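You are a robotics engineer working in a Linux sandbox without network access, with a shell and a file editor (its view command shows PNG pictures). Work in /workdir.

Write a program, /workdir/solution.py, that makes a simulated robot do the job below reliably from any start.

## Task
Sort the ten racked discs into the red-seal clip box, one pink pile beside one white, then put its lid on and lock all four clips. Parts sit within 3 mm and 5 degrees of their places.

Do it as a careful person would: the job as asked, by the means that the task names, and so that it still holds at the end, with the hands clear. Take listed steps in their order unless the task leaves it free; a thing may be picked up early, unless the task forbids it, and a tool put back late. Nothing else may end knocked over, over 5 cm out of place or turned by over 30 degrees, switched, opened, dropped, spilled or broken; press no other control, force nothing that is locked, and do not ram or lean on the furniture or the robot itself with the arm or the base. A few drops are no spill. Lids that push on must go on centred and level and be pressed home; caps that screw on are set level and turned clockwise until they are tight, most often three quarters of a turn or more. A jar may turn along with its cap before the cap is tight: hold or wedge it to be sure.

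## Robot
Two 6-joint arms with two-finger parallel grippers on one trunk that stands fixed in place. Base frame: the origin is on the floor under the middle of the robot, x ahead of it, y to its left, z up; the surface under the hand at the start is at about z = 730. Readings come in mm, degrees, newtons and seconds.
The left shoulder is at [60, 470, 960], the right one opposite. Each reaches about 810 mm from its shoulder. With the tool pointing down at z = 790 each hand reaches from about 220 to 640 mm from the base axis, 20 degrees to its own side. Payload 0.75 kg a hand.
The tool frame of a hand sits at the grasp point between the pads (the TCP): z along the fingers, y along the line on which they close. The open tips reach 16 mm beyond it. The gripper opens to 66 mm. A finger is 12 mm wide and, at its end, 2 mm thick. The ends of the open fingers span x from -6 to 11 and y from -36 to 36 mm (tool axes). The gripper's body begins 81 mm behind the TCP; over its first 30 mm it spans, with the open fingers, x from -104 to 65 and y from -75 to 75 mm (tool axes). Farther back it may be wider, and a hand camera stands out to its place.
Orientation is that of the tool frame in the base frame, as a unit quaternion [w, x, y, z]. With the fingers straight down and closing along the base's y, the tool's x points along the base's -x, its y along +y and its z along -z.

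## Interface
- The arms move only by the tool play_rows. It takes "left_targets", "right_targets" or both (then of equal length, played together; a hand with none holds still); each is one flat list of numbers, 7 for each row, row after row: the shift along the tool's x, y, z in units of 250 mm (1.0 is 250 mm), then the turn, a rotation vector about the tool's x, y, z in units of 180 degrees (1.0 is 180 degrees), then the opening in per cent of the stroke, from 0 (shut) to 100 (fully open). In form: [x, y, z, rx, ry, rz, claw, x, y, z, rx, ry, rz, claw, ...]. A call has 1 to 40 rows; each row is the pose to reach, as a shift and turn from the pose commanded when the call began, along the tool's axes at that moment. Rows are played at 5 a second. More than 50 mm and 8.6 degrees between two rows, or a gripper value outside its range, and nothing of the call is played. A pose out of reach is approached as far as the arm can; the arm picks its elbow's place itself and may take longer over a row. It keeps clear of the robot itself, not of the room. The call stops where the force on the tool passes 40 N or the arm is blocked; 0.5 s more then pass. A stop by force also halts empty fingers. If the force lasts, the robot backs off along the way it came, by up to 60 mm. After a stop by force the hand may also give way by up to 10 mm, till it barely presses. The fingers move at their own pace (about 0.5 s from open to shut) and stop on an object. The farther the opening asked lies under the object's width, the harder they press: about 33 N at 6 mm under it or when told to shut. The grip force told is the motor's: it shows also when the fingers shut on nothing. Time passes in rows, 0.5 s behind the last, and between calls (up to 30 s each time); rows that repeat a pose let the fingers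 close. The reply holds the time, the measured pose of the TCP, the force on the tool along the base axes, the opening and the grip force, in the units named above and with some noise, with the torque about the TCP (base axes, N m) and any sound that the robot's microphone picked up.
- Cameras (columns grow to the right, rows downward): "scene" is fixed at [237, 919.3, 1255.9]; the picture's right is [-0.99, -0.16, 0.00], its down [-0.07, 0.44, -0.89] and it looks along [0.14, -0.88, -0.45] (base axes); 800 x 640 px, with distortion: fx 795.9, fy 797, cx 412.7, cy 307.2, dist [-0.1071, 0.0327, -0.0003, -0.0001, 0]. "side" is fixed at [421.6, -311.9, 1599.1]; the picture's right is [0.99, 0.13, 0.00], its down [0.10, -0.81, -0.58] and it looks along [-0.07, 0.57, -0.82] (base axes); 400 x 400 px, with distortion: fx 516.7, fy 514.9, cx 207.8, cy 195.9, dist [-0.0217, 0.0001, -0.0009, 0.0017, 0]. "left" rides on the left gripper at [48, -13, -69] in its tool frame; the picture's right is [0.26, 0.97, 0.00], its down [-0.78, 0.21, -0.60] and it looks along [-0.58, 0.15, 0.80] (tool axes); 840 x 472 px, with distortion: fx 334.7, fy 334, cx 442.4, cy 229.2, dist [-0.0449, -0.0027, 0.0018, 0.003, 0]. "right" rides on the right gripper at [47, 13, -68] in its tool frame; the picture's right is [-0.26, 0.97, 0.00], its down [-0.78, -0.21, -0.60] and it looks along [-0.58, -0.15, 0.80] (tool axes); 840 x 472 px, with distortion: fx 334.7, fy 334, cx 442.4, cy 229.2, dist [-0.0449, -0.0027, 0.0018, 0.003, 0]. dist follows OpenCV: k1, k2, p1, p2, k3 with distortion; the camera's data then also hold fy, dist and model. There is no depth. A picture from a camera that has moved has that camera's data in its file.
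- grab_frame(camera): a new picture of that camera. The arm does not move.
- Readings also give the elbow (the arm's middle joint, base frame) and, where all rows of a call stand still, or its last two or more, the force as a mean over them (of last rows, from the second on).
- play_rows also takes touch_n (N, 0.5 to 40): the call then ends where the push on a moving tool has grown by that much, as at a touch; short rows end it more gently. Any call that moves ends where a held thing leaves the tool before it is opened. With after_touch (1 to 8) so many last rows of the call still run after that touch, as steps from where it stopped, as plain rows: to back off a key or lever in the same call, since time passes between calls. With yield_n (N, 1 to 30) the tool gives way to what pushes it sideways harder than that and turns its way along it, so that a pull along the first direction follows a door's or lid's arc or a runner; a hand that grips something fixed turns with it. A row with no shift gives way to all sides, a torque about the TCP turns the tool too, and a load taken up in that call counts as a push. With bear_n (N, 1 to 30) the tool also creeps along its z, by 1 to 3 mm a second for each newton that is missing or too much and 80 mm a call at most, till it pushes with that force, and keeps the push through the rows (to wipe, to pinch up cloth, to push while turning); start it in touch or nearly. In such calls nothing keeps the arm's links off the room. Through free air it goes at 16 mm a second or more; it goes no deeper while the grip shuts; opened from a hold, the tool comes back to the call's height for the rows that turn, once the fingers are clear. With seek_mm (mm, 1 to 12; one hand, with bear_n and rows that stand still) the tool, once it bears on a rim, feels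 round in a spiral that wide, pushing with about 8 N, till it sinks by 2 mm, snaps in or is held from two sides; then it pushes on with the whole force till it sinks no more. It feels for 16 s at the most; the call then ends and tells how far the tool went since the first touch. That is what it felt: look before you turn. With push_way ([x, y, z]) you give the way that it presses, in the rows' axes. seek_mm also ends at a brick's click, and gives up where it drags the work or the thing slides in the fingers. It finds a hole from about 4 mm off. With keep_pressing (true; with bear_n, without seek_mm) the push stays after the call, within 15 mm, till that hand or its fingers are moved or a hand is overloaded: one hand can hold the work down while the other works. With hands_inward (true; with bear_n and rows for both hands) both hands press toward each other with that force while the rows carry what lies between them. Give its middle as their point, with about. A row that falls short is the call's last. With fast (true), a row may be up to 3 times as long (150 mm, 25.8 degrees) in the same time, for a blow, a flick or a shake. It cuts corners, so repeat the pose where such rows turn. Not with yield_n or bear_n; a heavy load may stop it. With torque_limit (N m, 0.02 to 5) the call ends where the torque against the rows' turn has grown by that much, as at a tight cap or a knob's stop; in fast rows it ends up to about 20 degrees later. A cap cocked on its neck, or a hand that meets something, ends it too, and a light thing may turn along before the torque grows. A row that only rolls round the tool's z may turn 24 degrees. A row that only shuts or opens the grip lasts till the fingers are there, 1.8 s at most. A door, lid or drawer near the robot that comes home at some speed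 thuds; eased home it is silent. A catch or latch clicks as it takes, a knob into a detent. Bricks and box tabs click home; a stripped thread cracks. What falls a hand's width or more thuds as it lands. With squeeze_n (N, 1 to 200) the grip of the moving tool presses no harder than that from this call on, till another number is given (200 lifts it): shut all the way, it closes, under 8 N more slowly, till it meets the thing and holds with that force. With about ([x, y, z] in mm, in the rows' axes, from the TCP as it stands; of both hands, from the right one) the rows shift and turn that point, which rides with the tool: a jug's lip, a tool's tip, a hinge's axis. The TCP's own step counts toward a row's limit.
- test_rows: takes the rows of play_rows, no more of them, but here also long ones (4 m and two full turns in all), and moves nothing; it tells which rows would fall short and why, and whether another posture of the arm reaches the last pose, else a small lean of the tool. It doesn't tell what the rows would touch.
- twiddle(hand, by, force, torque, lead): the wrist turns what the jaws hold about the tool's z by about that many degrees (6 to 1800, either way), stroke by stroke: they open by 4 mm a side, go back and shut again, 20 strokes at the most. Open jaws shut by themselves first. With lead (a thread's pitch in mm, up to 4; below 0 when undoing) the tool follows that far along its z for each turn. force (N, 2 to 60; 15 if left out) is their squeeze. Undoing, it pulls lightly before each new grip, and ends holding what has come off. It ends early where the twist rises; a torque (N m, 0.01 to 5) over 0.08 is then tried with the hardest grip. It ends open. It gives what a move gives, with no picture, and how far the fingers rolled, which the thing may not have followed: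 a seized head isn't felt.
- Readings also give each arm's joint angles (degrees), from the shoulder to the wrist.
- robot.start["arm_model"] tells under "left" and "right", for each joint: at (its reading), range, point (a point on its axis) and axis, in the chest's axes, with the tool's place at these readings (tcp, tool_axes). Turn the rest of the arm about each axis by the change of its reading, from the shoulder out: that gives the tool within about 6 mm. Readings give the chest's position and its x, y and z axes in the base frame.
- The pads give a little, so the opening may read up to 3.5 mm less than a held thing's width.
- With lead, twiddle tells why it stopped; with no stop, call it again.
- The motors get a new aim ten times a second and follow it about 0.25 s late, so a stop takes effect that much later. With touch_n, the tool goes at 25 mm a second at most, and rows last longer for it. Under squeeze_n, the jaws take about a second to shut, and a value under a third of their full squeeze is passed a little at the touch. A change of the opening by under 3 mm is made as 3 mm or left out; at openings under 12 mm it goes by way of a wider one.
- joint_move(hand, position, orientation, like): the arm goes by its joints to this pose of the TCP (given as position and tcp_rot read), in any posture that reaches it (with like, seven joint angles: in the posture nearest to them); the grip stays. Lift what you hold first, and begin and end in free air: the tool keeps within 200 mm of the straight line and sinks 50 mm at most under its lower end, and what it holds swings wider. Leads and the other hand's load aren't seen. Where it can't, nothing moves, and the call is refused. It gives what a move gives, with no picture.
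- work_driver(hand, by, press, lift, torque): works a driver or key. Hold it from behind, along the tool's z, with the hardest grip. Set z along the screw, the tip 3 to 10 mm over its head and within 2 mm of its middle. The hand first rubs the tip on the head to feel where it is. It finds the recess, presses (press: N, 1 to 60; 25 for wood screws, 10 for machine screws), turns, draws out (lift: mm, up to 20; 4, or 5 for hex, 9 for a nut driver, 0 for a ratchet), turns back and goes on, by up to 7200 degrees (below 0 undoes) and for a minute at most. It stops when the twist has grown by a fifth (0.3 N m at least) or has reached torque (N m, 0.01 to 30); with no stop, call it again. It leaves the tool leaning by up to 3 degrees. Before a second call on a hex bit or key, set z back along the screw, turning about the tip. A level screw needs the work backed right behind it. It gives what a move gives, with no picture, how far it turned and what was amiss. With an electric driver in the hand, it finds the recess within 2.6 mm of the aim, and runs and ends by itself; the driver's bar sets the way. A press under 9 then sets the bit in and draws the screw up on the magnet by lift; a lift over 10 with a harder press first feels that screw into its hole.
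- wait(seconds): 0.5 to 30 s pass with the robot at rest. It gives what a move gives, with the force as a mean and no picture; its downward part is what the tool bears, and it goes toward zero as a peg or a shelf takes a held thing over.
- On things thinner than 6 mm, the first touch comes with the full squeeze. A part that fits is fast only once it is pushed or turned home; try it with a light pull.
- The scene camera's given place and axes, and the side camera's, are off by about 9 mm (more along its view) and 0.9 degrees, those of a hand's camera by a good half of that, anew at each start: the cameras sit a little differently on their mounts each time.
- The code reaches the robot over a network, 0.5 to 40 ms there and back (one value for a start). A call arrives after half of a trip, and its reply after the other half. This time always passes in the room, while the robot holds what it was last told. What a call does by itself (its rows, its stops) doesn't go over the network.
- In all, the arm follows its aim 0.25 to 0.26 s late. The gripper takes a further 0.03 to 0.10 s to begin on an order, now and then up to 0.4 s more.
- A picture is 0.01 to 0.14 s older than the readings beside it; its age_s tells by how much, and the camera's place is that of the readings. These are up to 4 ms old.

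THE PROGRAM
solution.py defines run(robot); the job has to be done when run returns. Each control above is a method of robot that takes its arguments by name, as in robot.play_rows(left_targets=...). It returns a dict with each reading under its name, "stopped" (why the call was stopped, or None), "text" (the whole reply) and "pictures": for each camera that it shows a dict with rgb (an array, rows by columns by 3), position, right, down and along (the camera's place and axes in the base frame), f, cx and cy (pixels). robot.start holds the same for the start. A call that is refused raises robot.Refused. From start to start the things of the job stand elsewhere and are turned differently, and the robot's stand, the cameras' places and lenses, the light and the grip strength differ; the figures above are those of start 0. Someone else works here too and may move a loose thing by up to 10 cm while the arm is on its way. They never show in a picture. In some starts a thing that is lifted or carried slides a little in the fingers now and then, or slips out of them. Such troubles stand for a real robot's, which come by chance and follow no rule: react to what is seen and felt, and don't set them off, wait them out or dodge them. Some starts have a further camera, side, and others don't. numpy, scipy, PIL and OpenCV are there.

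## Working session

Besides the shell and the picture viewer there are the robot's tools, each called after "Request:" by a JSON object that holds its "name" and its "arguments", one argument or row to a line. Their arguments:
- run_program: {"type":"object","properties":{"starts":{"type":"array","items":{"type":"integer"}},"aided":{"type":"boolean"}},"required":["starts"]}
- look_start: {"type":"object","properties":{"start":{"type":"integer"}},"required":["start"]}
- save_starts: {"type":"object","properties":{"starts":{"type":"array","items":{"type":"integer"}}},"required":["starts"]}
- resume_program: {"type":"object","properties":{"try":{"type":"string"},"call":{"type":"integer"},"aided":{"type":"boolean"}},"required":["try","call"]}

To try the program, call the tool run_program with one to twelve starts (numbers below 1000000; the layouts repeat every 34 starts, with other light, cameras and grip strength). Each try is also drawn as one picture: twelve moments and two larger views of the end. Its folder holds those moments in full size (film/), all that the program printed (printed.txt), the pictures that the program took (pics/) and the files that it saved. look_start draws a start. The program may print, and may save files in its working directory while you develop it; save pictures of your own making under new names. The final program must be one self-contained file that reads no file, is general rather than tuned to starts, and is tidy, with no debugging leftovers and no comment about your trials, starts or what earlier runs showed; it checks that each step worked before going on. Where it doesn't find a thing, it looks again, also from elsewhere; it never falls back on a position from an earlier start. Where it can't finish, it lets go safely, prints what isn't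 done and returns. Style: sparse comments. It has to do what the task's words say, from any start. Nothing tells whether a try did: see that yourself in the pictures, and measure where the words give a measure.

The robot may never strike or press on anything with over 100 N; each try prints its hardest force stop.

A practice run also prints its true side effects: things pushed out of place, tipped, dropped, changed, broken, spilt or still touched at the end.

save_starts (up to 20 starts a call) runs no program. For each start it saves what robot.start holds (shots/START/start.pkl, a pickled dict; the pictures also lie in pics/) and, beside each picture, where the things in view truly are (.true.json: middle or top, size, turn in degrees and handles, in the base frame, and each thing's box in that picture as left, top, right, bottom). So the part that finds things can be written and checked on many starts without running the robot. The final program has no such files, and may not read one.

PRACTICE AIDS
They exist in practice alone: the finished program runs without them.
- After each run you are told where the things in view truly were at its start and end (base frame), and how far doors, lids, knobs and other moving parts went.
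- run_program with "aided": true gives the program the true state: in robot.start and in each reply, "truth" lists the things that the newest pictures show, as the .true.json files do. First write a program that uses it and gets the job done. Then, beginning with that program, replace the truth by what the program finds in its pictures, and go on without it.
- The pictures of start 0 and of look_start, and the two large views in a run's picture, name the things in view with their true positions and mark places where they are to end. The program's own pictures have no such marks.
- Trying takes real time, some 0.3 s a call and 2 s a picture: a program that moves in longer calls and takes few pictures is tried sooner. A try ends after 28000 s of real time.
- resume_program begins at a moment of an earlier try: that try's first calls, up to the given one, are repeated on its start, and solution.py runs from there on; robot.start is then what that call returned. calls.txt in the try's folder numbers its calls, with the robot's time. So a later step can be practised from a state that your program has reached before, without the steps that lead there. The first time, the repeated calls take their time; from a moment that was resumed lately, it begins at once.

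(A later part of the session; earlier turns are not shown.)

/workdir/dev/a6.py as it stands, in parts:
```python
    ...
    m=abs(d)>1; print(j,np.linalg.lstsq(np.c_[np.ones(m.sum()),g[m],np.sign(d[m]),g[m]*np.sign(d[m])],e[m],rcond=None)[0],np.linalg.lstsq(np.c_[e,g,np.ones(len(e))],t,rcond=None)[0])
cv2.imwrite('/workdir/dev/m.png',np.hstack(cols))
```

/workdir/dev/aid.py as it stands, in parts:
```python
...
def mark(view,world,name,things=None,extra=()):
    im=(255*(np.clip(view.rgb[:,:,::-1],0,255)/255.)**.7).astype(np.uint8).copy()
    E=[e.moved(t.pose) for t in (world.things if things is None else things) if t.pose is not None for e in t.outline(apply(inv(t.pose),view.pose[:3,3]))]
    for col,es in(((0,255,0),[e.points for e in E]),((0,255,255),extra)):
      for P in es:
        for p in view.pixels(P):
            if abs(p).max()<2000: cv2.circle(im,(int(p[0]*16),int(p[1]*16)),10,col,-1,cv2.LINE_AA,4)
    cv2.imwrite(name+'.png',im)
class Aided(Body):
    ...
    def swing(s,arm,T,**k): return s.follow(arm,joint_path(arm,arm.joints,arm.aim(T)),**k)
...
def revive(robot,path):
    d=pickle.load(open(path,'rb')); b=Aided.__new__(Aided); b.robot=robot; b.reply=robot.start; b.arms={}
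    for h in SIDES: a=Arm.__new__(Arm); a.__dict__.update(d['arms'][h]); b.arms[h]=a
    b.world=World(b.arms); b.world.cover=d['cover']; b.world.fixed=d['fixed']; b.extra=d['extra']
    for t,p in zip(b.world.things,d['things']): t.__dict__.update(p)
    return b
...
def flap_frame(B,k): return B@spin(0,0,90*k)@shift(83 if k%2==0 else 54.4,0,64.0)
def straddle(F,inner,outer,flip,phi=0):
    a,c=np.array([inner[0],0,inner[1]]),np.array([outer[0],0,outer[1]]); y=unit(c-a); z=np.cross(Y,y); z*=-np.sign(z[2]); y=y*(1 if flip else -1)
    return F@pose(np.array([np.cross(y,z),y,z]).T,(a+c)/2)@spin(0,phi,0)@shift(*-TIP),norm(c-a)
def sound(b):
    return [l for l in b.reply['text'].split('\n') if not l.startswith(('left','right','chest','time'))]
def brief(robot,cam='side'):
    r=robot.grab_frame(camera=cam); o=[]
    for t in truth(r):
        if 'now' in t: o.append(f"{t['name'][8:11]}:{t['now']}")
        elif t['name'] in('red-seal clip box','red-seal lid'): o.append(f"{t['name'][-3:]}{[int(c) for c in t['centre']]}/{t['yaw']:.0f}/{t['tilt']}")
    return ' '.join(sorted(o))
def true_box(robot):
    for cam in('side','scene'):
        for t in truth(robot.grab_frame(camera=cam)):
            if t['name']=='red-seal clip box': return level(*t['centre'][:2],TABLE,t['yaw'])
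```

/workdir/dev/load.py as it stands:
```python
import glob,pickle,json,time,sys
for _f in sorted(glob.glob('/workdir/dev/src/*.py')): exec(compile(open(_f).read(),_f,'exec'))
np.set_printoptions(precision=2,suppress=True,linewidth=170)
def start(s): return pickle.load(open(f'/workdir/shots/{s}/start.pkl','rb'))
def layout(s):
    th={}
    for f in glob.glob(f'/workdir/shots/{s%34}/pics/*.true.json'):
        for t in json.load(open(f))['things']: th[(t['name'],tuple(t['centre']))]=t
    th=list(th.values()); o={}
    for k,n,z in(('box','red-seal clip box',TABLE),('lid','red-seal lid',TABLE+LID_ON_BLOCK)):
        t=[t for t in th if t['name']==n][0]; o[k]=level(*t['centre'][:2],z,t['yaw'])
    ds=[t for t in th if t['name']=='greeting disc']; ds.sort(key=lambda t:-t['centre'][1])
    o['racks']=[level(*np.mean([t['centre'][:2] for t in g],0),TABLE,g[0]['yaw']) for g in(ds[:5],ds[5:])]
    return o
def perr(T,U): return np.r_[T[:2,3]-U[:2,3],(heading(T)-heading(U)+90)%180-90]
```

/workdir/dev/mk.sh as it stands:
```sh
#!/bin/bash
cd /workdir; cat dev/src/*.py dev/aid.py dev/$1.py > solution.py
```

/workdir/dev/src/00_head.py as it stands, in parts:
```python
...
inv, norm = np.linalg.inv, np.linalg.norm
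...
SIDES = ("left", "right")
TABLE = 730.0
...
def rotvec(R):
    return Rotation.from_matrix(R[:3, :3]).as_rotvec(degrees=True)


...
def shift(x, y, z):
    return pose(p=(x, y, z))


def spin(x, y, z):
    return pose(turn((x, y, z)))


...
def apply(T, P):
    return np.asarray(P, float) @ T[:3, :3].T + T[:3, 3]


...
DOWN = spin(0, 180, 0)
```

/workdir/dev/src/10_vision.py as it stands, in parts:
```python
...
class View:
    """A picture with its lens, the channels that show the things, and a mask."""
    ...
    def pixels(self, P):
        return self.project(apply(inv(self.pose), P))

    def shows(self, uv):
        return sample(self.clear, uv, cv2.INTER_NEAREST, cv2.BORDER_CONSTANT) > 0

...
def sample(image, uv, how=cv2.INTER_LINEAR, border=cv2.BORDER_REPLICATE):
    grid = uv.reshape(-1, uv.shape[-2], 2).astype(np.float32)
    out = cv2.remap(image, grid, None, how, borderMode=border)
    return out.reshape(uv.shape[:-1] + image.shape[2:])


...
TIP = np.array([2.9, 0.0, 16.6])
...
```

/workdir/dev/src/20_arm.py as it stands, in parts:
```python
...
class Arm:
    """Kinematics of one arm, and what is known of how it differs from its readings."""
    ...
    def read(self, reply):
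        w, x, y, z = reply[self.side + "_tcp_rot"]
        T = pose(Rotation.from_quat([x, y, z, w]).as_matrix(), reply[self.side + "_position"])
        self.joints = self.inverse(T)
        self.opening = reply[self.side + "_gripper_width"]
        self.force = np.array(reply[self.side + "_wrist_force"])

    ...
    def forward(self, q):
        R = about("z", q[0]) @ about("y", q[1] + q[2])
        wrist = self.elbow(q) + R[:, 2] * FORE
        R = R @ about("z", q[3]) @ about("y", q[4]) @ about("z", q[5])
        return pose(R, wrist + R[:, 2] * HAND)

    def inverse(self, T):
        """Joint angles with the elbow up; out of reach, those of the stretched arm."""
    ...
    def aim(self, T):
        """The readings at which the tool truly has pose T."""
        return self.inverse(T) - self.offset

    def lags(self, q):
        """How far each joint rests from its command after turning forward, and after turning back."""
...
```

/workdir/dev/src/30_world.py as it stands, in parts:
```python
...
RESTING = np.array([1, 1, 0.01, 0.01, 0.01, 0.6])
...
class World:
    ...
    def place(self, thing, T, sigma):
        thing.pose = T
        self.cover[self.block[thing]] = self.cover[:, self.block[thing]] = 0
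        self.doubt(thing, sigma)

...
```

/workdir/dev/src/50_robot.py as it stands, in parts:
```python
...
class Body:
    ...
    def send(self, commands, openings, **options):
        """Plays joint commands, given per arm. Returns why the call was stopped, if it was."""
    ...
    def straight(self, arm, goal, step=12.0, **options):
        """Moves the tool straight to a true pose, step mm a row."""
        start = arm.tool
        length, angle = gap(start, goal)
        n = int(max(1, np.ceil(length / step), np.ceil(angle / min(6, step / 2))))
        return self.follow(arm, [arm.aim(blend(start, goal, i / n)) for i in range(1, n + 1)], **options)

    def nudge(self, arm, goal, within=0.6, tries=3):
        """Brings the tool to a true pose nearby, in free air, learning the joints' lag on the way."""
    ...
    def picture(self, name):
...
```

```bash
cd /workdir; sed -n 25,82p dev/base0.py; python3 -c "
import pickle
L=pickle.load(open('runs/005_start9/log.pkl','rb')); print(type(L),len(L)); print(L[10] if isinstance(L,list) else L.keys())" | cut -c1-1500
```

```text
        s.cmd[h]=Ts[-1]; s.op[h]=ops[-1]
        if s.last['stopped']:
            print('STOP',s.last['stopped']); s.cmd[h]=s.read(h)
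        s.log.append(dict(kind='move',h=h,cmd=s.cmd[h].copy(),rep={a:b for a,b in s.last.items() if a!='pictures'}))
        return s.last
    def go(s,h,T,op=None,step=35,ang=7,hold=0,**k):
        A=s.cmd[h]; op=s.op[h] if op is None else op
        w=Rot.from_matrix(A[:3,:3].T@T[:3,:3]).as_rotvec(degrees=True)
        n=int(max(1,np.ceil(np.linalg.norm(T[:3,3]-A[:3,3])/step),np.ceil(np.linalg.norm(w)/ang)))
        Ts=[pose(A[:3,:3]@rv(w*i/n),A[:3,3]+(T[:3,3]-A[:3,3])*i/n) for i in range(1,n+1)]+[T]*hold
        for i in range(0,len(Ts),40):
            s.play(h,Ts[i:i+40],[op]*len(Ts[i:i+40]),**k)
            if s.last['stopped']: break
        return s.last
    def err(s,h,T=None):
        T=s.cmd[h] if T is None else T; M=s.read(h)
        return M[:3,3]-T[:3,3], Rot.from_matrix(M[:3,:3]@T[:3,:3].T).as_rotvec(degrees=True)
    def snap(s,c,tag=''):
        r=s.r.grab_frame(camera=c)
        s.log.append(dict(kind='pic',cam=c,tag=tag,rep=r,read={a:b for a,b in s.last.items() if a!='pictures'}))
        return r
    def save(s): pickle.dump(s.log,open('log.pkl','wb'))
np.set_printoptions(precision=1,suppress=True,linewidth=160)
SH={'left':np.array([60.,470,960]),'right':np.array([60.,-470,960])}
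L1,L2,L3=np.hypot(300,60),300.,200.
OFF=np.degrees(np.arctan2(60,300))
SG={'left':np.array([-1,1,1,-1,1,-1.]),'right':np.ones(6)}
def fk(h,q):
    q=np.asarray(q,float)*SG[h]
    R=rv([0,0,q[0]]); p=SH[h]+R@rv([0,q[1]+OFF,0])@[0,0,L1]
    R=R@rv([0,q[1]+q[2],0]); p=p+R[:,2]*L2
    R=R@rv([0,0,q[3]])@rv([0,q[4],0])@rv([0,0,q[5]])
    return pose(R,p+R[:,2]*L3)
def ik(h,T):
    w=T[:3,3]-T[:3,2]*L3-SH[h]
    q0=np.degrees(np.arctan2(w[1],w[0])); r=np.hypot(w[0],w[1]); d=np.hypot(r,w[2])
    e=np.degrees(np.arccos(np.clip((d*d-L1*L1-L2*L2)/(2*L1*L2),-1,1)))
    a=np.degrees(np.arctan2(r,w[2])-np.arctan2(L2*np.sin(np.radians(e)),L1+L2*np.cos(np.radians(e))))
    M=(rv([0,0,q0])@rv([0,a+e,0])).T@T[:3,:3]
    return np.array([q0,a-OFF,e+OFF,np.degrees(np.arctan2(M[1,2],M[0,2])),np.degrees(np.arccos(M[2,2])),np.degrees(np.arctan2(M[2,1],-M[2,0]))])*SG[h]
def jq(rep,h): return np.delete(np.array(rep[h+'_joint angles']),2)
def quat(R):
    q=Rot.from_matrix(R).as_quat(); return [float(q[3]),float(q[0]),float(q[1]),float(q[2])]
def jmove(b,h,T):
    b.last=b.r.joint_move(hand=h,position=[float(x) for x in T[:3,3]],orientation=quat(T[:3,:3])); b.cmd[h]=T
    b.log.append(dict(kind='move',h=h,cmd=T.copy(),rep={a:c for a,c in b.last.items() if a!='pictures'}))
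def jgo(b,h,T,op=None):
    q0,q1=ik(h,b.cmd[h]),ik(h,T); op=b.op[h] if op is None else op
    n=1
    while True:
        Ts=[fk(h,q0+(q1-q0)*i/n) for i in range(n+1)]
        if all(np.linalg.norm(A[:3,3]-B[:3,3])<40 and Rot.from_matrix(A[:3,:3].T@B[:3,:3]).magnitude()<np.radians(8) for A,B in zip(Ts,Ts[1:])): break
        n+=1
    Ts=Ts[1:]
    for i in range(0,n,40): b.play(h,Ts[i:i+40],[op]*len(Ts[i:i+40]))
def okq(h,T):
    q=ik(h,T)
    return np.linalg.norm(fk(h,q)[:3,3]-T[:3,3])<0.5 and -100<q[1]<66 and 20<q[2]<170 and abs(q[3])<160 and 15<q[4]<120 and abs(q[5])<165
<class 'list'> 165
{'kind': 'pic', 'cam': 'left', 'tag': 'finger', 'rep': {'stopped': None, 'text': 'taken', 'taken': '', 'truth': [{'name': 'red-seal clip box', 'centre': [338.0, 102.0, 760.0], 'size': [159.0, 104.0, 60.0], 'yaw': -42.0, 'tilt': 0, 'foot_top_z': [730.0, 790.0]}, {'name': 'greeting disc', 'centre': [340.0, 297.0, 775.0], 'size': [70.0, 70.0, 1.0], 'yaw': -67.0, 'tilt': 90, 'foot_top_z': [735.0, 814.0]}, {'name': 'greeting disc', 'centre': [373.0, 311.0, 775.0], 'size': [70.0, 70.0, 1.0], 'yaw': -67.0, 'tilt': 90, 'foot_top_z': [735.0, 814.0]}, {'name': 'greeting disc', 'centre': [406.0, 325.0, 775.0], 'size': [70.0, 70.0, 1.0], 'yaw': -67.0, 'tilt': 90, 'foot_top_z': [735.0, 814.0]}, {'name': 'greeting disc', 'centre': [439.0, 339.0, 775.0], 'size': [70.0, 70.0, 1.0], 'yaw': -67.0, 'tilt': 90, 'foot_top_z': [735.0, 814.0]}, {'name': 'greeting disc', 'centre': [473.0, 353.0, 775.0], 'size': [70.0, 70.0, 1.0], 'yaw': -67.0, 'tilt': 90, 'foot_top_z': [735.0, 814.0]}, {'name': 'greeting disc', 'centre': [228.0, -94.0, 775.0], 'size': [70.0, 70.0, 1.0], 'yaw': -99.0, 'tilt': 90, 'foot_top_z': [735.0, 814.0]}, {'name': 'greeting disc', 'centre': [263.0, -100.0, 775.0], 'size': [70.0, 70.0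, 1.0], 'yaw': -99.0, 'tilt': 90, 'foot_top_z': [735.0, 814.0]}, {'name': 'greeting disc', 'centre': [299.0, -106.0, 775.0], 'size': [70.0, 70.0, 1.0], 'yaw': -99.0, 'tilt': 90, 'foot_top_z': [735.0, 814.0]}, {'name': 'greeting disc', 'centre': [334.0, -112.0, 775.0], 'size': [70.0, 70.0, 1.0], 'yaw'
        [116, 110, 104],
        [111, 108, 102],
        ...,
        [ 79,  73,  68],
        [ 83,  79,  73],
        [ 80,  75,  70]],

       [[111, 107, 101],
        [112, 109, 102],
        [111, 108, 101],
        ...,
        [ 83,  77,  73],
        [ 84,  78,  73],
        [ 82,  77,  71]],

       [[108, 103,  97],
        [110, 107, 101],
        [114, 109, 103],
        ...,
        [ 82,  78,  74],
        [ 82,  79,  74],
        [ 79,  77,  71]],

       ...,

       [[134, 129, 121],
        [132, 126, 117],
        [134, 129, 120],
        ...,
        [ 51,  50,  46],
        [ 50,  50,  45],
        [ 51,  50,  45]],

       [[133, 130, 121],
        [134, 128, 121],
        [137, 130, 123],
        ...,
        [ 51,  49,  46],
        [ 51,  50,  46],
        [ 50,  47,  44]],

       [[137, 133, 122],
        [138, 132, 123],
        [137, 131, 123],
        ...,
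        [ 52,  51,  47],
        [ 52,  51,  48],
        [ 55,  52,  51]]], shape=(472, 840, 3), dtype=uint8)}}}, 'read': {'stopped': None, 'text': "time_s: 12.7\nleft_position: [399.4, 300.5, 1097.0]\nleft_tcp_rot: [0.417, -0.001, 0.909, 0.002]\nleft_wrist_force: [-1.1, 1.6, 1.8]\nleft_mean force: [-1.87, 1.15, 1.79]\nleft_torque: [0.03, 0.08, 0.02]\nleft_gripper_width: 20.0\nleft_grasp_force: 0.1\nleft_joint angles: [42.1, -19.6, 0.0, 116.3, -41.2, 50.7, 59.5]\nleft_elbow: [27.0, 499.8, 1263.0]\nright_position: [300.1, -399.6, 1045.2]\nright_tcp_rot: [-0.007, 0.0, 1.0, -0.003]\nright_wrist_force: [4.4, 1.5, 0.2]\nright_mean force: [4.92, 1.87, 0.45]\nright_torque: [0.07, -0.16, -0.04]\nright_gripper_width: 66.0\nright_grasp_force: 0.1\nright_joint angles: [16.4, -19.9, 0.0, 113.2, -0.1, 87.6, 16.4]\nright_elbow: [16.1, -482.8, 1261.9]\nleft joints allow a turn about the tool's z of: [230.0, -110.0]\nchest position: [0.1, 0.1, 960.1]\nchest axes: [[1.0, 0.0, 0.0], [0.0, 1.0, 0.0], [0.0, 0.0, 1.0]]", 'time_s': 12.7, 'left_position': [399.4, 300.5, 1097.0], 'left_tcp_rot': [0.417, -0.001, 0.909, 0.002], 'left_wrist_force': [-1.1, 1.6, 1.8], 'left_mean force': [-1.87, 1.15, 1.79], 'left_torque': [0.03, 0.08, 0.02], 'left_gripper_width': 20.0, 'left_grasp_force': 0.1, 'left_joint angles': [42.1, -19.6, 0.0, 116.3, -41.2, 50.7, 59.5], 'left_elbow': [27.0, 499.8, 1263.0], 'right_position': [300.1, -399.6, 1045.2], 'right_tcp_rot': [-0.007, 0.0, 1.0, -0.003], 'right_wrist_force': [4.4, 1.5, 0.2], 'right_mean force': [4.92, 1.87, 
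```

```bash
cd /workdir; cat > dev/a7.py <<'EOF'
exec(open('/workdir/dev/load.py').read())
for s in(9,14,21):
  L=pickle.load(open(f'runs/005_start{s}/log.pkl','rb')); st=start(s)
  for h in SIDES:
    arm=Arm(h,st); D=[]
    for e in L:
        if e['kind']!='move' or e['h']!=h: continue
        arm.read(e['rep']); q=arm.joints; c=arm.inverse(e['cmd']); T=arm.forward(q)
        if abs(c-q).max()>5: continue
        J=np.array([np.r_[(arm.forward(q+.01*k)[:3,3]-T[:3,3])/1000,np.radians(rotvec(arm.forward(q+.01*k)@inv(T)))]/np.radians(.01) for k in np.eye(6)])
        tau=J@np.r_[arm.force,e['rep'][h+'_torque']]
        D.append((np.radians(c-q+arm.lags(q).mean(0)),tau))
    d,t=np.array(D).transpose(1,0,2)
    print(s,h,len(d),[ (round(-np.polyfit(d[:,j],t[:,j],1)[0]),round(np.corrcoef(d[:,j],t[:,j])[0,1],2)) for j in range(6)])
EOF
python3 dev/a7.py | sed 's/np.float64//g'
```

```text
9 left 62 [(40, (-0.19)), (74, (-0.62)), (203, (-0.68)), (12, (-0.19)), (-44, (0.17)), (2, (-0.37))]
9 right 54 [(-5, (0.02)), (68, (-0.39)), (219, (-0.74)), (11, (-0.19)), (-144, (0.4)), (1, (-0.19))]
14 left 60 [(12, (-0.06)), (44, (-0.37)), (211, (-0.75)), (15, (-0.21)), (-124, (0.37)), (2, (-0.36))]
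14 right 56 [(24, (-0.12)), (7, (-0.06)), (150, (-0.66)), (-4, (0.07)), (-119, (0.38)), (1, (-0.1))]
21 left 57 [(24, (-0.1)), (49, (-0.4)), (247, (-0.8)), (2, (-0.02)), (-143, (0.35)), (3, (-0.36))]
21 right 54 [(35, (-0.18)), (43, (-0.26)), (237, (-0.77)), (-4, (0.09)), (-169, (0.46)), (-3, (0.29))]
```

```bash
cd /workdir; cat > dev/e7.py <<'EOF'
def run(robot):
    b=revive(robot,'/workdir/runs/008_start17/on.pkl'); w=b.world; arm=b.arms['left']; w.lid.pose=None
    rng=np.random.default_rng(0); D=[]
    T=shift(430,290,TABLE)@DOWN@spin(0,-15,0)@spin(0,0,30)@shift(*-TIP)
    b.straight(arm,shift(0,0,50)@arm.tool); b.swing(arm,shift(0,0,150)@T,opening=0); b.straight(arm,shift(0,0,5)@T); b.straight(arm,shift(0,0,-6)@T,3)
    c0=arm.command.copy()
    for i in range(30):
        c=c0+rng.uniform(-1,1,6)*(1.5,.4,.5,2,2,1)
        b.send({arm:[c]*4},{arm:[0]*4})
        if b.reply['stopped']: print('stop'); break
        q=arm.joints; T=arm.forward(q)
        J=np.array([np.r_[(arm.forward(q+.01*k)[:3,3]-T[:3,3])/1000,np.radians(rotvec(arm.forward(q+.01*k)@inv(T)))]/np.radians(.01) for k in np.eye(6)])
        D.append((np.radians(c-q),J@np.r_[b.reply['left_mean force'],b.reply['left_torque']]))
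    d,t=np.array(D).transpose(1,0,2)
    print([(int(-np.polyfit(d[:,j],t[:,j],1)[0]),float(round(np.corrcoef(d[:,j],t[:,j])[0,1],2)),float(round(np.degrees(d[:,j].std()),2))) for j in range(6)],arm.force)
    print(b.reply.keys())
EOF
dev/mk.sh e7
```

```text
(no output)
```

Request:
{"name": "resume_program", "arguments": {
  "try": "008_start17",
  "call": 77
}}

```text
start 17: the program ran to its end; ended at 122 s after 34 calls; force stops 0; side effects: none; picture: runs/011_start17/film.png
truly, at the start (base frame, mm): red-seal clip box middle [358.0, 193.0, 760.0], turned -84.0 degrees; greeting disc middle [265.0, 352.0, 775.0], turned -75.0 degrees; greeting disc middle [300.0, 361.0, 775.0], turned -75.0 degrees; greeting disc middle [335.0, 371.0, 775.0], turned -75.0 degrees; greeting disc middle [370.0, 380.0, 775.0], turned -75.0 degrees; greeting disc middle [404.0, 389.0, 775.0], turned -75.0 degrees; greeting disc middle [261.0, 45.0, 775.0], turned -98.0 degrees; greeting disc middle [296.0, 40.0, 775.0], turned -98.0 degrees; greeting disc middle [332.0, 35.0, 775.0], turned -98.0 degrees; greeting disc middle [368.0, 30.0, 775.0], turned -98.0 degrees; greeting disc middle [403.0, 25.0, 775.0], turned -98.0 degrees; red-seal lid middle [493.0, 197.0, 776.0], turned -84.0 degrees; disc rack middle [332.0, 35.0, 744.0], turned -98.0 degrees; red lid four-dot clip middle [429.0, 191.0, 780.0], turned to 0.0 degrees (shut 90.0, open 0.0); red lid one-dot clip middle [503.0, 105.0, 780.0], turned to 0.0 degrees (shut 90.0, open 0.0); disc rack middle [335.0, 371.0, 744.0], turned -75.0 degrees
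truly, at the end (base frame, mm): red-seal clip box middle [309.0, 181.0, 760.0], turned -85.0 degrees; greeting disc middle [265.0, 352.0, 775.0], turned -75.0 degrees; greeting disc middle [300.0, 361.0, 775.0], turned -75.0 degrees; greeting disc middle [335.0, 371.0, 775.0], turned -75.0 degrees; greeting disc middle [370.0, 380.0, 775.0], turned -75.0 degrees; greeting disc middle [404.0, 389.0, 775.0], turned -75.0 degrees; greeting disc middle [261.0, 45.0, 775.0], turned -98.0 degrees; greeting disc middle [296.0, 40.0, 775.0], turned -98.0 degrees; greeting disc middle [332.0, 35.0, 775.0], turned -98.0 degrees; greeting disc middle [368.0, 30.0, 775.0], turned -98.0 degrees; greeting disc middle [403.0, 25.0, 775.0], turned -98.0 degrees; red-seal lid middle [309.0, 181.0, 792.0], turned -85.0 degrees; lid block middle [493.0, 197.0, 752.0], turned -84.0 degrees; red lid two-dot clip middle [374.0, 187.0, 795.0], turned to 0.0 degrees (shut 90.0, open 0.0); disc rack middle [335.0, 371.0, 744.0], turned -75.0 degrees; red lid three-dot clip middle [300.0, 273.0, 795.0], turned to 0.0 degrees (shut 90.0, open 0.0)
truly, parts that move: red lid four-dot clip turns from 90 (shut) to 0 (open) degrees: 0 at the start, -1.6 to 0 on the way, -1.6 at the end; red lid one-dot clip turns from 90 (shut) to 0 (open) degrees: 0 at the start, 0 to 0 on the way, 0 at the end; red lid three-dot clip turns from 90 (shut) to 0 (open) degrees: 0 at the start, 0 to 0 on the way, 0 at the end; red lid two-dot clip turns from 90 (shut) to 0 (open) degrees: 0 at the start, 0 to 0 on the way, 0 at the end
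[(67, -0.99, 0.87), (221, -0.58, 0.21), (233, -0.86, 0.38), (20, -0.66, 0.51), (63, -0.72, 0.62), (7, -0.47, 0.45)] [-5.  -3.9 12.6]
dict_keys(['stopped', 'text', 'time_s', 'left_position', 'left_tcp_rot', 'left_wrist_force', 'left_mean force', 'left_torque', 'left_gripper_width', 'left_grasp_force', 'left_joint angles', 'left_elbow', 'right_position', 'right_tcp_rot', 'right_wrist_force', 'right_mean force', 'right_torque', 'right_gripper_width', 'right_grasp_force', 'right_joint angles', 'right_elbow', "left joints allow a turn about the tool's z of", 'chest position', 'chest axes', 'pictures'])
```

```bash
cd /workdir; cat >> dev/aid.py <<'EOF'
STIFF=np.array([67,250,230,30,50,8.])
def lean_on(arm,q,point,force):
    T=arm.forward(q); p=apply(T,point)
    J=np.array([(apply(arm.forward(q+.01*k),point)-p)/1000/np.radians(.01) for k in np.eye(6)])
    return np.degrees(J@force/STIFF)
EOF
cat > dev/e6.py <<'EOF'
def run(robot):
    b=revive(robot,'/workdir/runs/008_start17/on.pkl'); w=b.world; arm=b.arms['left']; w.lid.pose=None
    for k,Fd,P in((3,22,7),(1,22,7),(2,22,7),(0,22,0)):
        w.place(w.box,true_box(robot),RESTING); rin=-32
        F=flap_frame(w.box.pose,k)
        flip=min((0,1),key=lambda f:abs(arm.inverse(straddle(F,(rin,0),(15,0),f)[0])[5]))
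        T,o=straddle(F,(rin,16),(14,5),flip); b.straight(arm,shift(0,0,30)@arm.tool); b.swing(arm,shift(0,0,30)@T,opening=o); b.straight(arm,T); b.nudge(arm,T)
        T,o=straddle(F,(rin,0),(14,-11),flip); b.straight(arm,T,4,opening=o); b.nudge(arm,T); f0=arm.force; print(k,'pre',arm.force,brief(robot))
        sg=-1 if flip else 1
        def state(): return np.round(np.r_[apply(inv(F)@arm.tool,TIP+sg*Y*arm.opening/2),apply(inv(F)@arm.tool,TIP-sg*Y*arm.opening/2)],1),arm.opening,b.reply['left_grasp_force'],F[:3,:3].T@arm.force,sound(b),brief(robot)
        for f,p,rout in((1,0,14),(1,.5,8),(1,1,3),(1,1,-1),(1,1,-5),(.5,0,12),(0,0,14)):
            T,o=straddle(F,(rin+max(0,3-rout),-3),(max(rout,3),-14),flip); q=arm.aim(T)
            c=q-arm.lags(q).mean(0)+lean_on(arm,q,TIP+sg*Y*o/2,-Z*Fd*f-F[:3,0]*P*p)
            cs=[arm.command+(c-arm.command)*t for t in(.33,.66,1,1)]
            b.send({arm:cs},{arm:[o]*4}); print('  ',rout,*state())
        b.straight(arm,shift(0,0,30)@arm.tool,8,rest=2); print(' off',sound(b),brief(robot)); mark(b.picture('left'),w,f'f{k}',[])
    b.straight(arm,shift(0,0,80)@arm.tool,20,rest=2,opening=66);mark(b.picture('left'),w,f'fe',[]); robot.grab_frame(camera='scene')
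EOF
dev/mk.sh e6
```

```text
(no output)
```

Request:
{"name": "resume_program", "arguments": {
  "try": "008_start17",
  "call": 77,
  "aided": true
}}

```text
start 17: the program ran to its end; ended at 170 s after 116 calls; force stops 0; side effects: none; picture: runs/012_start17/film.png
truly, at the start (base frame, mm): red-seal clip box middle [358.0, 193.0, 760.0], turned -84.0 degrees; greeting disc middle [265.0, 352.0, 775.0], turned -75.0 degrees; greeting disc middle [300.0, 361.0, 775.0], turned -75.0 degrees; greeting disc middle [335.0, 371.0, 775.0], turned -75.0 degrees; greeting disc middle [370.0, 380.0, 775.0], turned -75.0 degrees; greeting disc middle [404.0, 389.0, 775.0], turned -75.0 degrees; greeting disc middle [261.0, 45.0, 775.0], turned -98.0 degrees; greeting disc middle [296.0, 40.0, 775.0], turned -98.0 degrees; greeting disc middle [332.0, 35.0, 775.0], turned -98.0 degrees; greeting disc middle [368.0, 30.0, 775.0], turned -98.0 degrees; greeting disc middle [403.0, 25.0, 775.0], turned -98.0 degrees; red-seal lid middle [493.0, 197.0, 776.0], turned -84.0 degrees; disc rack middle [332.0, 35.0, 744.0], turned -98.0 degrees; red lid four-dot clip middle [429.0, 191.0, 780.0], turned to 0.0 degrees (shut 90.0, open 0.0); red lid one-dot clip middle [503.0, 105.0, 780.0], turned to 0.0 degrees (shut 90.0, open 0.0); disc rack middle [335.0, 371.0, 744.0], turned -75.0 degrees
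truly, at the end (base frame, mm): red-seal clip box middle [311.0, 176.0, 760.0], turned -83.0 degrees; greeting disc middle [265.0, 352.0, 775.0], turned -75.0 degrees; greeting disc middle [300.0, 361.0, 775.0], turned -75.0 degrees; greeting disc middle [335.0, 371.0, 775.0], turned -75.0 degrees; greeting disc middle [370.0, 380.0, 775.0], turned -75.0 degrees; greeting disc middle [404.0, 389.0, 775.0], turned -75.0 degrees; greeting disc middle [261.0, 45.0, 775.0], turned -98.0 degrees; greeting disc middle [297.0, 40.0, 775.0], turned -98.0 degrees; greeting disc middle [333.0, 34.0, 775.0], turned -98.0 degrees; greeting disc middle [368.0, 29.0, 775.0], turned -98.0 degrees; greeting disc middle [403.0, 24.0, 775.0], turned -98.0 degrees; red-seal lid middle [311.0, 176.0, 792.0], turned -83.0 degrees; red lid one-dot clip middle [322.0, 89.0, 787.0], turned to 56.2 degrees (shut 90.0, open 0.0); red lid two-dot clip middle [366.0, 183.0, 785.0], turned to 90.0 degrees (shut 90.0, open 0.0); red lid four-dot clip middle [256.0, 169.0, 785.0], turned to 90.0 degrees (shut 90.0, open 0.0); disc rack middle [332.0, 34.0, 744.0], turned -98.0 degrees
truly, parts that move: red lid four-dot clip turns from 90 (shut) to 0 (open) degrees: 0 at the start, -1.6 to 90 on the way, 90 at the end; red lid one-dot clip turns from 90 (shut) to 0 (open) degrees: 0 at the start, 0 to 80 on the way, 56.2 at the end; red lid three-dot clip turns from 90 (shut) to 0 (open) degrees: 0 at the start, -15 to 80.1 on the way, -15 at the end; red lid two-dot clip turns from 90 (shut) to 0 (open) degrees: 0 at the start, 0 to 90 on the way, 90 at the end
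ne:0.0 thr:0.0 two:90.0
2 pre [ 1.4 -2.1 -7.8] box[313, 183, 760]/-83/0 fou:90.0 lid[313, 183, 792]/-83/0 thr:49.8 two:90.0
   14 [-28.3  -1.1  -1.7  16.7  -1.  -12.1] 46.2 1.1 [-0.3 -2.8 27.7] [] box[313, 183, 760]/-83/0 fou:90.0 lid[313, 183, 792]/-83/0 thr:49.8 two:90.0
   8 [-28.4  -0.9  -1.8  11.4  -1.1 -12.3] 41.1 0.2 [ 5.3 -2.9 27.8] [] box[313, 183, 760]/-83/0 fou:90.0 lid[313, 183, 792]/-84/0 thr:54.7 two:90.0
   3 [-32.3  -0.7  -1.5   4.1  -1.  -12.7] 38.1 3.3 [ 6.  -3.6 23.8] [] box[313, 179, 760]/-84/0 fou:90.0 lid[313, 179, 792]/-84/0 thr:64.4 two:90.0
   -1 [-32.3  -0.7  -1.6   0.5  -0.9 -13.1] 34.7 4.5 [-1.2 -5.8 15.7] [] box[313, 179, 760]/-84/0 fou:90.0 lid[313, 179, 792]/-84/0 thr:79.3 two:90.0
   -5 [-29.    0.1  -1.8   0.3  -0.4 -13.5] 31.6 7.9 [-3.3 -7.4 14.6] [] box[312, 179, 760]/-84/0 fou:90.0 lid[312, 179, 792]/-84/0 thr:80.1 two:90.0
   12 [-33.5   2.7  -1.8  11.7   2.6 -13.2] 46.6 2.4 [ 3.1  4.5 12.2] [] box[311, 175, 760]/-83/0 fou:90.0 lid[311, 175, 792]/-83/0 thr:-15.0 two:90.0
   14 [-33.4   2.8  -1.6  11.4   2.5 -12.4] 46.1 1.6 [0.4 2.1 2.3] [] box[311, 175, 760]/-83/0 fou:90.0 lid[311, 175, 792]/-84/0 thr:-15.0 two:90.0
 off [] box[311, 175, 760]/-83/0 fou:90.0 lid[311, 175, 792]/-83/0 thr:-15.0 two:90.0
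0 pre [-6.3  9.7  3.7] box[311, 176, 760]/-83/0 fou:90.0 lid[311, 176, 792]/-83/0 one:46.8 two:90.0
   14 [-29.1   0.7  -2.   16.6   0.7 -12.2] 46.9 4.2 [ 4.9  2.6 25.5] [] box[311, 175, 760]/-83/0 fou:90.0 lid[311, 175, 792]/-83/0 one:46.8 two:90.0
   8 [-28.8   0.7  -1.8  12.8   0.7 -12. ] 42.8 3.2 [-7.6 -3.5 22.9] [] box[311, 175, 760]/-83/0 fou:90.0 lid[311, 175, 792]/-83/0 one:48.6 two:90.0
   3 [-28.8   0.7  -1.8   8.    0.8 -12.1] 38.2 4.2 [-10.5  -4.   24.3] [] box[311, 175, 760]/-83/0 fou:90.0 lid[311, 175, 792]/-83/0 one:61.1 two:90.0
   -1 [-27.    0.6  -1.7   7.3   0.6 -12.8] 36.0 9.2 [-11.6  -5.4  24.2] [] box[311, 174, 762]/-83/1 fou:90.0 lid[311, 173, 794]/-83/1 one:67.6 two:90.0
   -5 [-24.5   0.7  -1.1   6.4   0.7 -13. ] 33.0 13.1 [-14.7  -5.7  26.9] [] box[311, 173, 765]/-83/4 fou:90.0 lid[311, 171, 796]/-83/4 one:80.0 two:90.0
   12 [-29.3   1.9  -1.7  15.1   2.1 -12.4] 45.7 2.1 [ 9.8  3.9 12.5] [] box[311, 176, 760]/-83/0 fou:90.0 lid[311, 176, 792]/-83/0 one:56.2 two:90.0
   14 [-30.4   1.2  -1.6  17.    1.3 -12.6] 48.6 0.6 [12.2  6.2  0.4] [] box[311, 176, 760]/-83/0 fou:90.0 lid[311, 176, 792]/-83/0 one:56.2 two:90.0
 off [] box[311, 176, 760]/-83/0 fou:90.0 lid[311, 176, 792]/-83/0 one:56.2 two:90.0
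```

```bash
cd /workdir; cat runs/012_start17/printed.txt | head -28 | sed 's/lid\[[^ ]* [^ ]* [^ ]*//' | cut -c1-200
```

```text
3 pre [ 2.  -0.7  1.3] box[309, 181, 760]/-85/0 fou:49.9  one:0.0 thr:0.0 two:0.0
   14 [-31.6  -1.   -1.6  15.6  -1.  -12.8] 48.5 2.9 [ 0.5 -0.8 23.7] [] box[309, 181, 760]/-85/0 fou:50.8  one:0.0 thr:0.0 two:0.0
   8 [-31.2  -1.1  -1.5   9.7  -0.9 -12.4] 42.3 3.1 [ 3.6  3.1 26.7] [] box[309, 182, 760]/-85/0 fou:65.1  one:0.0 thr:0.0 two:0.0
   3 [-33.3  -1.4  -1.7   2.6  -0.8 -12.9] 37.6 4.2 [ 6.5  0.4 24.4] [] box[311, 182, 760]/-84/0 fou:84.5  one:0.0 thr:0.0 two:0.0
   -1 [-32.4  -1.3  -1.9   1.1  -0.8 -13.6] 35.5 9.8 [ 4.8  3.8 22. ] ['heard: click'] box[311, 182, 760]/-84/0 fou:90.0  one:0.0 thr:0.0 two:0.0
   -5 [-30.3  -1.4  -1.6   0.8  -1.  -13.4] 33.3 12.7 [ 4.8  3.  23.4] [] box[311, 182, 760]/-84/0 fou:90.0  one:0.0 thr:0.0 two:0.0
   12 [-35.8  -2.9  -1.4   9.2  -2.6 -11.9] 46.2 2.7 [-0.6 -3.7 14.6] [] box[316, 184, 760]/-84/0 fou:90.0  one:0.0 thr:0.0 two:0.0
   14 [-35.6  -0.6  -0.9  11.7  -0.2 -11.5] 48.5 0.1 [ 0.7 -1.6  3. ] [] box[317, 184, 760]/-84/0 fou:90.0  one:0.0 thr:0.0 two:0.1
 off [] box[317, 184, 760]/-84/0 fou:90.0  one:0.0 thr:0.0 two:0.1
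1 pre [ 2.5 -1.2 -5.8] box[316, 184, 760]/-84/0 fou:90.0  one:0.0 thr:0.0 two:54.4
   14 [-30.4  -1.1  -2.4  15.9  -1.7 -12.7] 47.4 3.9 [ 1.9 -3.3 27.6] [] box[316, 184, 760]/-84/0 fou:90.0  one:0.0 thr:0.0 two:54.4
   8 [-30.6  -1.1  -2.2   9.7  -1.7 -12.1] 41.5 0.1 [-1.5  2.1 24.2] [] box[316, 184, 760]/-84/0 fou:90.0  one:0.0 thr:0.0 two:56.7
   3 [-34.8  -0.1  -2.3   1.2  -0.7 -13.1] 37.6 4.1 [ 1.   4.6 22.7] [] box[312, 185, 760]/-84/0 fou:90.0  one:0.0 thr:0.0 two:70.5
   -1 [-34.8  -0.   -2.3  -1.5  -0.5 -13.8] 35.2 8.9 [-2.2  7.6 26.1] [] box[312, 185, 760]/-84/0 fou:90.0  one:0.0 thr:0.0 two:82.1
   -5 [-33.4  -0.1  -2.5  -3.2  -0.7 -14.8] 32.6 11.9 [-5.4  7.8 27.6] [] box[312, 185, 760]/-84/0 fou:90.0  one:0.0 thr:0.0 two:88.7
   12 [-35.3   0.1  -1.2  10.5  -0.9 -13.1] 47.3 4.4 [ 0.4 -0.8 17.4] ['heard: click'] box[308, 185, 763]/-84/4 fou:90.0  one:0.0 thr:0.0 two:90.0
   14 [-32.1  -1.7  -1.9  12.5  -2.  -12.6] 45.9 0.6 [ 2.4 -2.5  1.7] [] box[313, 183, 760]/-83/0 fou:90.0  one:0.0 thr:0.0 two:90.0
 off [] box[313, 183, 760]/-83/0 fou:90.0  one:0.0 thr:0.0 two:90.0
2 pre [ 1.4 -2.1 -7.8] box[313, 183, 760]/-83/0 fou:90.0  thr:49.8 two:90.0
   14 [-28.3  -1.1  -1.7  16.7  -1.  -12.1] 46.2 1.1 [-0.3 -2.8 27.7] [] box[313, 183, 760]/-83/0 fou:90.0  thr:49.8 two:90.0
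   8 [-28.4  -0.9  -1.8  11.4  -1.1 -12.3] 41.1 0.2 [ 5.3 -2.9 27.8] [] box[313, 183, 760]/-83/0 fou:90.0  thr:54.7 two:90.0
   3 [-32.3  -0.7  -1.5   4.1  -1.  -12.7] 38.1 3.3 [ 6.  -3.6 23.8] [] box[313, 179, 760]/-84/0 fou:90.0  thr:64.4 two:90.0
   -1 [-32.3  -0.7  -1.6   0.5  -0.9 -13.1] 34.7 4.5 [-1.2 -5.8 15.7] [] box[313, 179, 760]/-84/0 fou:90.0  thr:79.3 two:90.0
   -5 [-29.    0.1  -1.8   0.3  -0.4 -13.5] 31.6 7.9 [-3.3 -7.4 14.6] [] box[312, 179, 760]/-84/0 fou:90.0  thr:80.1 two:90.0
   12 [-33.5   2.7  -1.8  11.7   2.6 -13.2] 46.6 2.4 [ 3.1  4.5 12.2] [] box[311, 175, 760]/-83/0 fou:90.0  thr:-15.0 two:90.0
   14 [-33.4   2.8  -1.6  11.4   2.5 -12.4] 46.1 1.6 [0.4 2.1 2.3] [] box[311, 175, 760]/-83/0 fou:90.0  thr:-15.0 two:90.0
 off [] box[311, 175, 760]/-83/0 fou:90.0  thr:-15.0 two:90.0
0 pre [-6.3  9.7  3.7] box[311, 176, 760]/-83/0 fou:90.0  one:46.8 two:90.0
```

```bash
cd /workdir; cat > dev/a8.py <<'EOF'
exec(open('/workdir/dev/load.py').read())
ims=[]
for s,z in [(int(a.split(':')[0]),float(a.split(':')[1])) for a in sys.argv[1:]]:
    st=start(s); row=[]
    for cam in('scene','side'):
        v=View(cam,st['pictures'][cam]); gy,gx=np.meshgrid(np.arange(800,-500,-3.),np.arange(800,0,-3.))
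        uv=v.pixels(np.stack([gx,gy,0*gx+z],-1)); im=sample(v.rgb,uv)*v.shows(uv)[...,None]
        im=(255*(np.clip(im[:,:,::-1]/np.percentile(im,98),0,1))**.6).astype(np.uint8).copy()
        for x in range(100,800,100): cv2.line(im,(0,int((800-x)/3)),(12,int((800-x)/3)),(0,255,255)); cv2.putText(im,str(x),(14,int((800-x)/3)+4),0,.35,(0,255,255))
        for y in range(-400,800,200): cv2.line(im,(int((800-y)/3),0),(int((800-y)/3),10),(0,255,255)); cv2.putText(im,str(y),(int((800-y)/3)-10,22),0,.35,(0,255,255))
        im[int(600/3),::6]=(0,255,0); cv2.putText(im,f'{s} {cam} {z}',(150,260),0,.4,(0,255,255)); row.append(im)
    ims.append(np.vstack(row))
while len(ims)%3: ims.append(ims[0]*0)
cv2.imwrite('dev/m.png',np.vstack([np.hstack(ims[i:i+3]) for i in range(0,len(ims),3)]))
EOF
python3 dev/a8.py 0:730 7:730 16:730 0:833 7:833 16:833
```

```text
(no output)
```

View /workdir/dev/m.png

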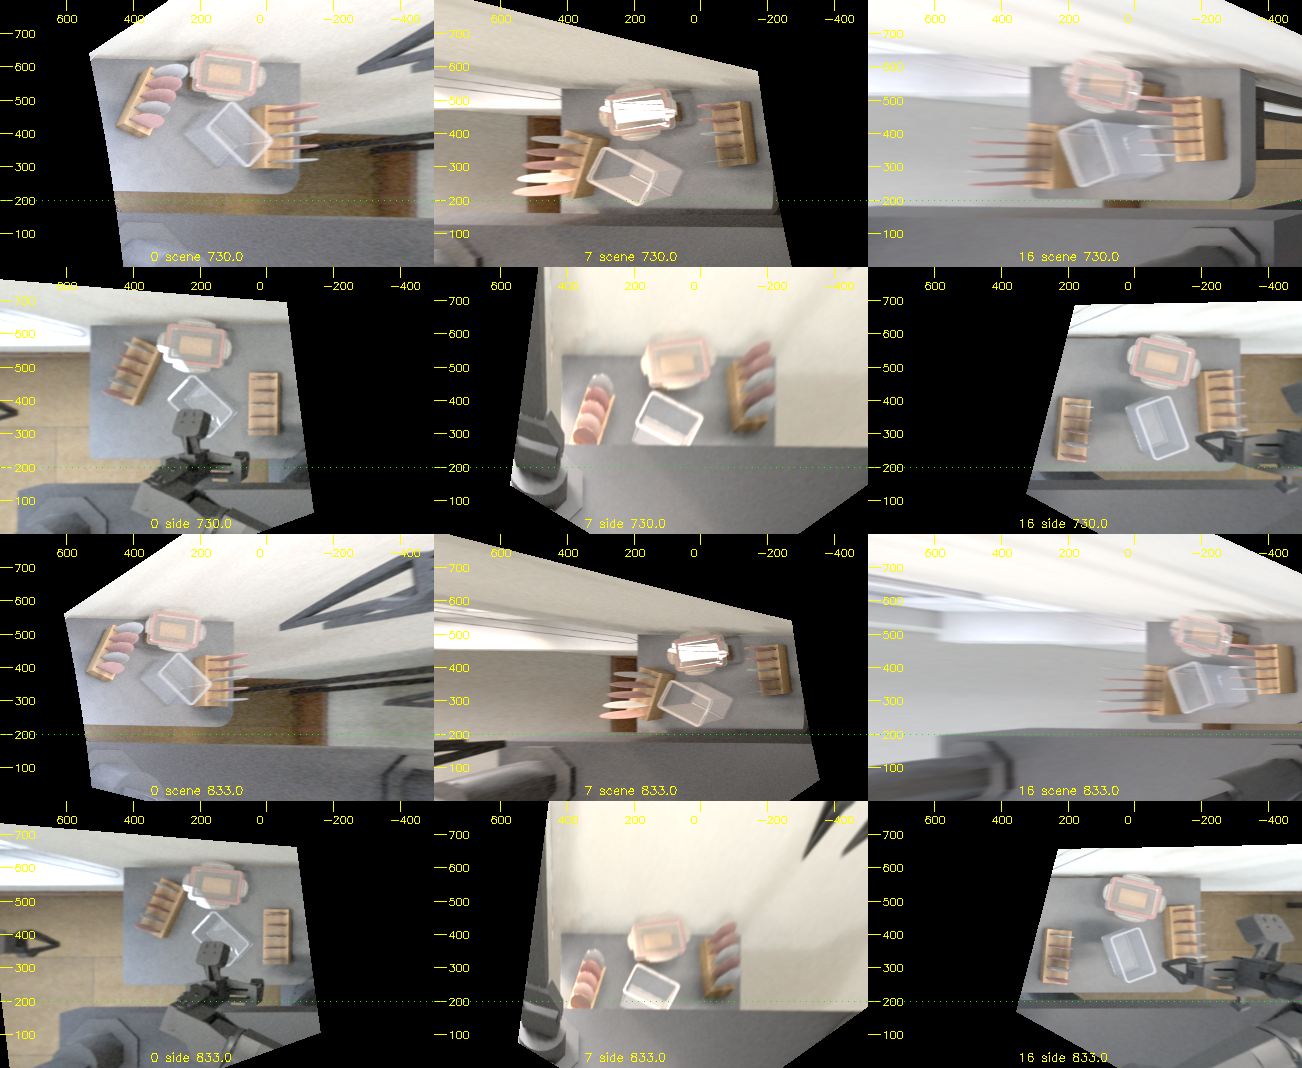

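```bash
cd /workdir; cat > dev/a8.py <<'EOF'
exec(open('/workdir/dev/load.py').read())
ims=[]; c=5.
for s in range(34):
    st=start(s)
    for cam in(sys.argv[1],):
        v=View(cam,st['pictures'][cam]); gy,gx=np.meshgrid(np.arange(650,-450,-c),np.arange(750,100,-c))
        uv=v.pixels(np.stack([gx,gy,0*gx+float(sys.argv[2])],-1)); im=sample(v.rgb,uv)*v.shows(uv)[...,None]
        im=(255*(np.clip(im[:,:,::-1]/np.percentile(im,98),0,1))**.7).astype(np.uint8).copy()
        im[int(550/c),::6]=(0,255,0); im[int(150/c),::6]=(0,0,255); cv2.putText(im,f'{s}',(2,12),0,.45,(255,0,0)); im[:,-1]=0; im[-1]=0
    ims.append(im)
while len(ims)%6: ims.append(ims[0]*0)
cv2.imwrite('dev/m.png',np.vstack([np.hstack(ims[i:i+6]) for i in range(0,len(ims),6)]))
EOF
python3 dev/a8.py side 833; cp dev/m.png dev/m1.png; python3 dev/a8.py scene 730
```

```text
(no output)
```

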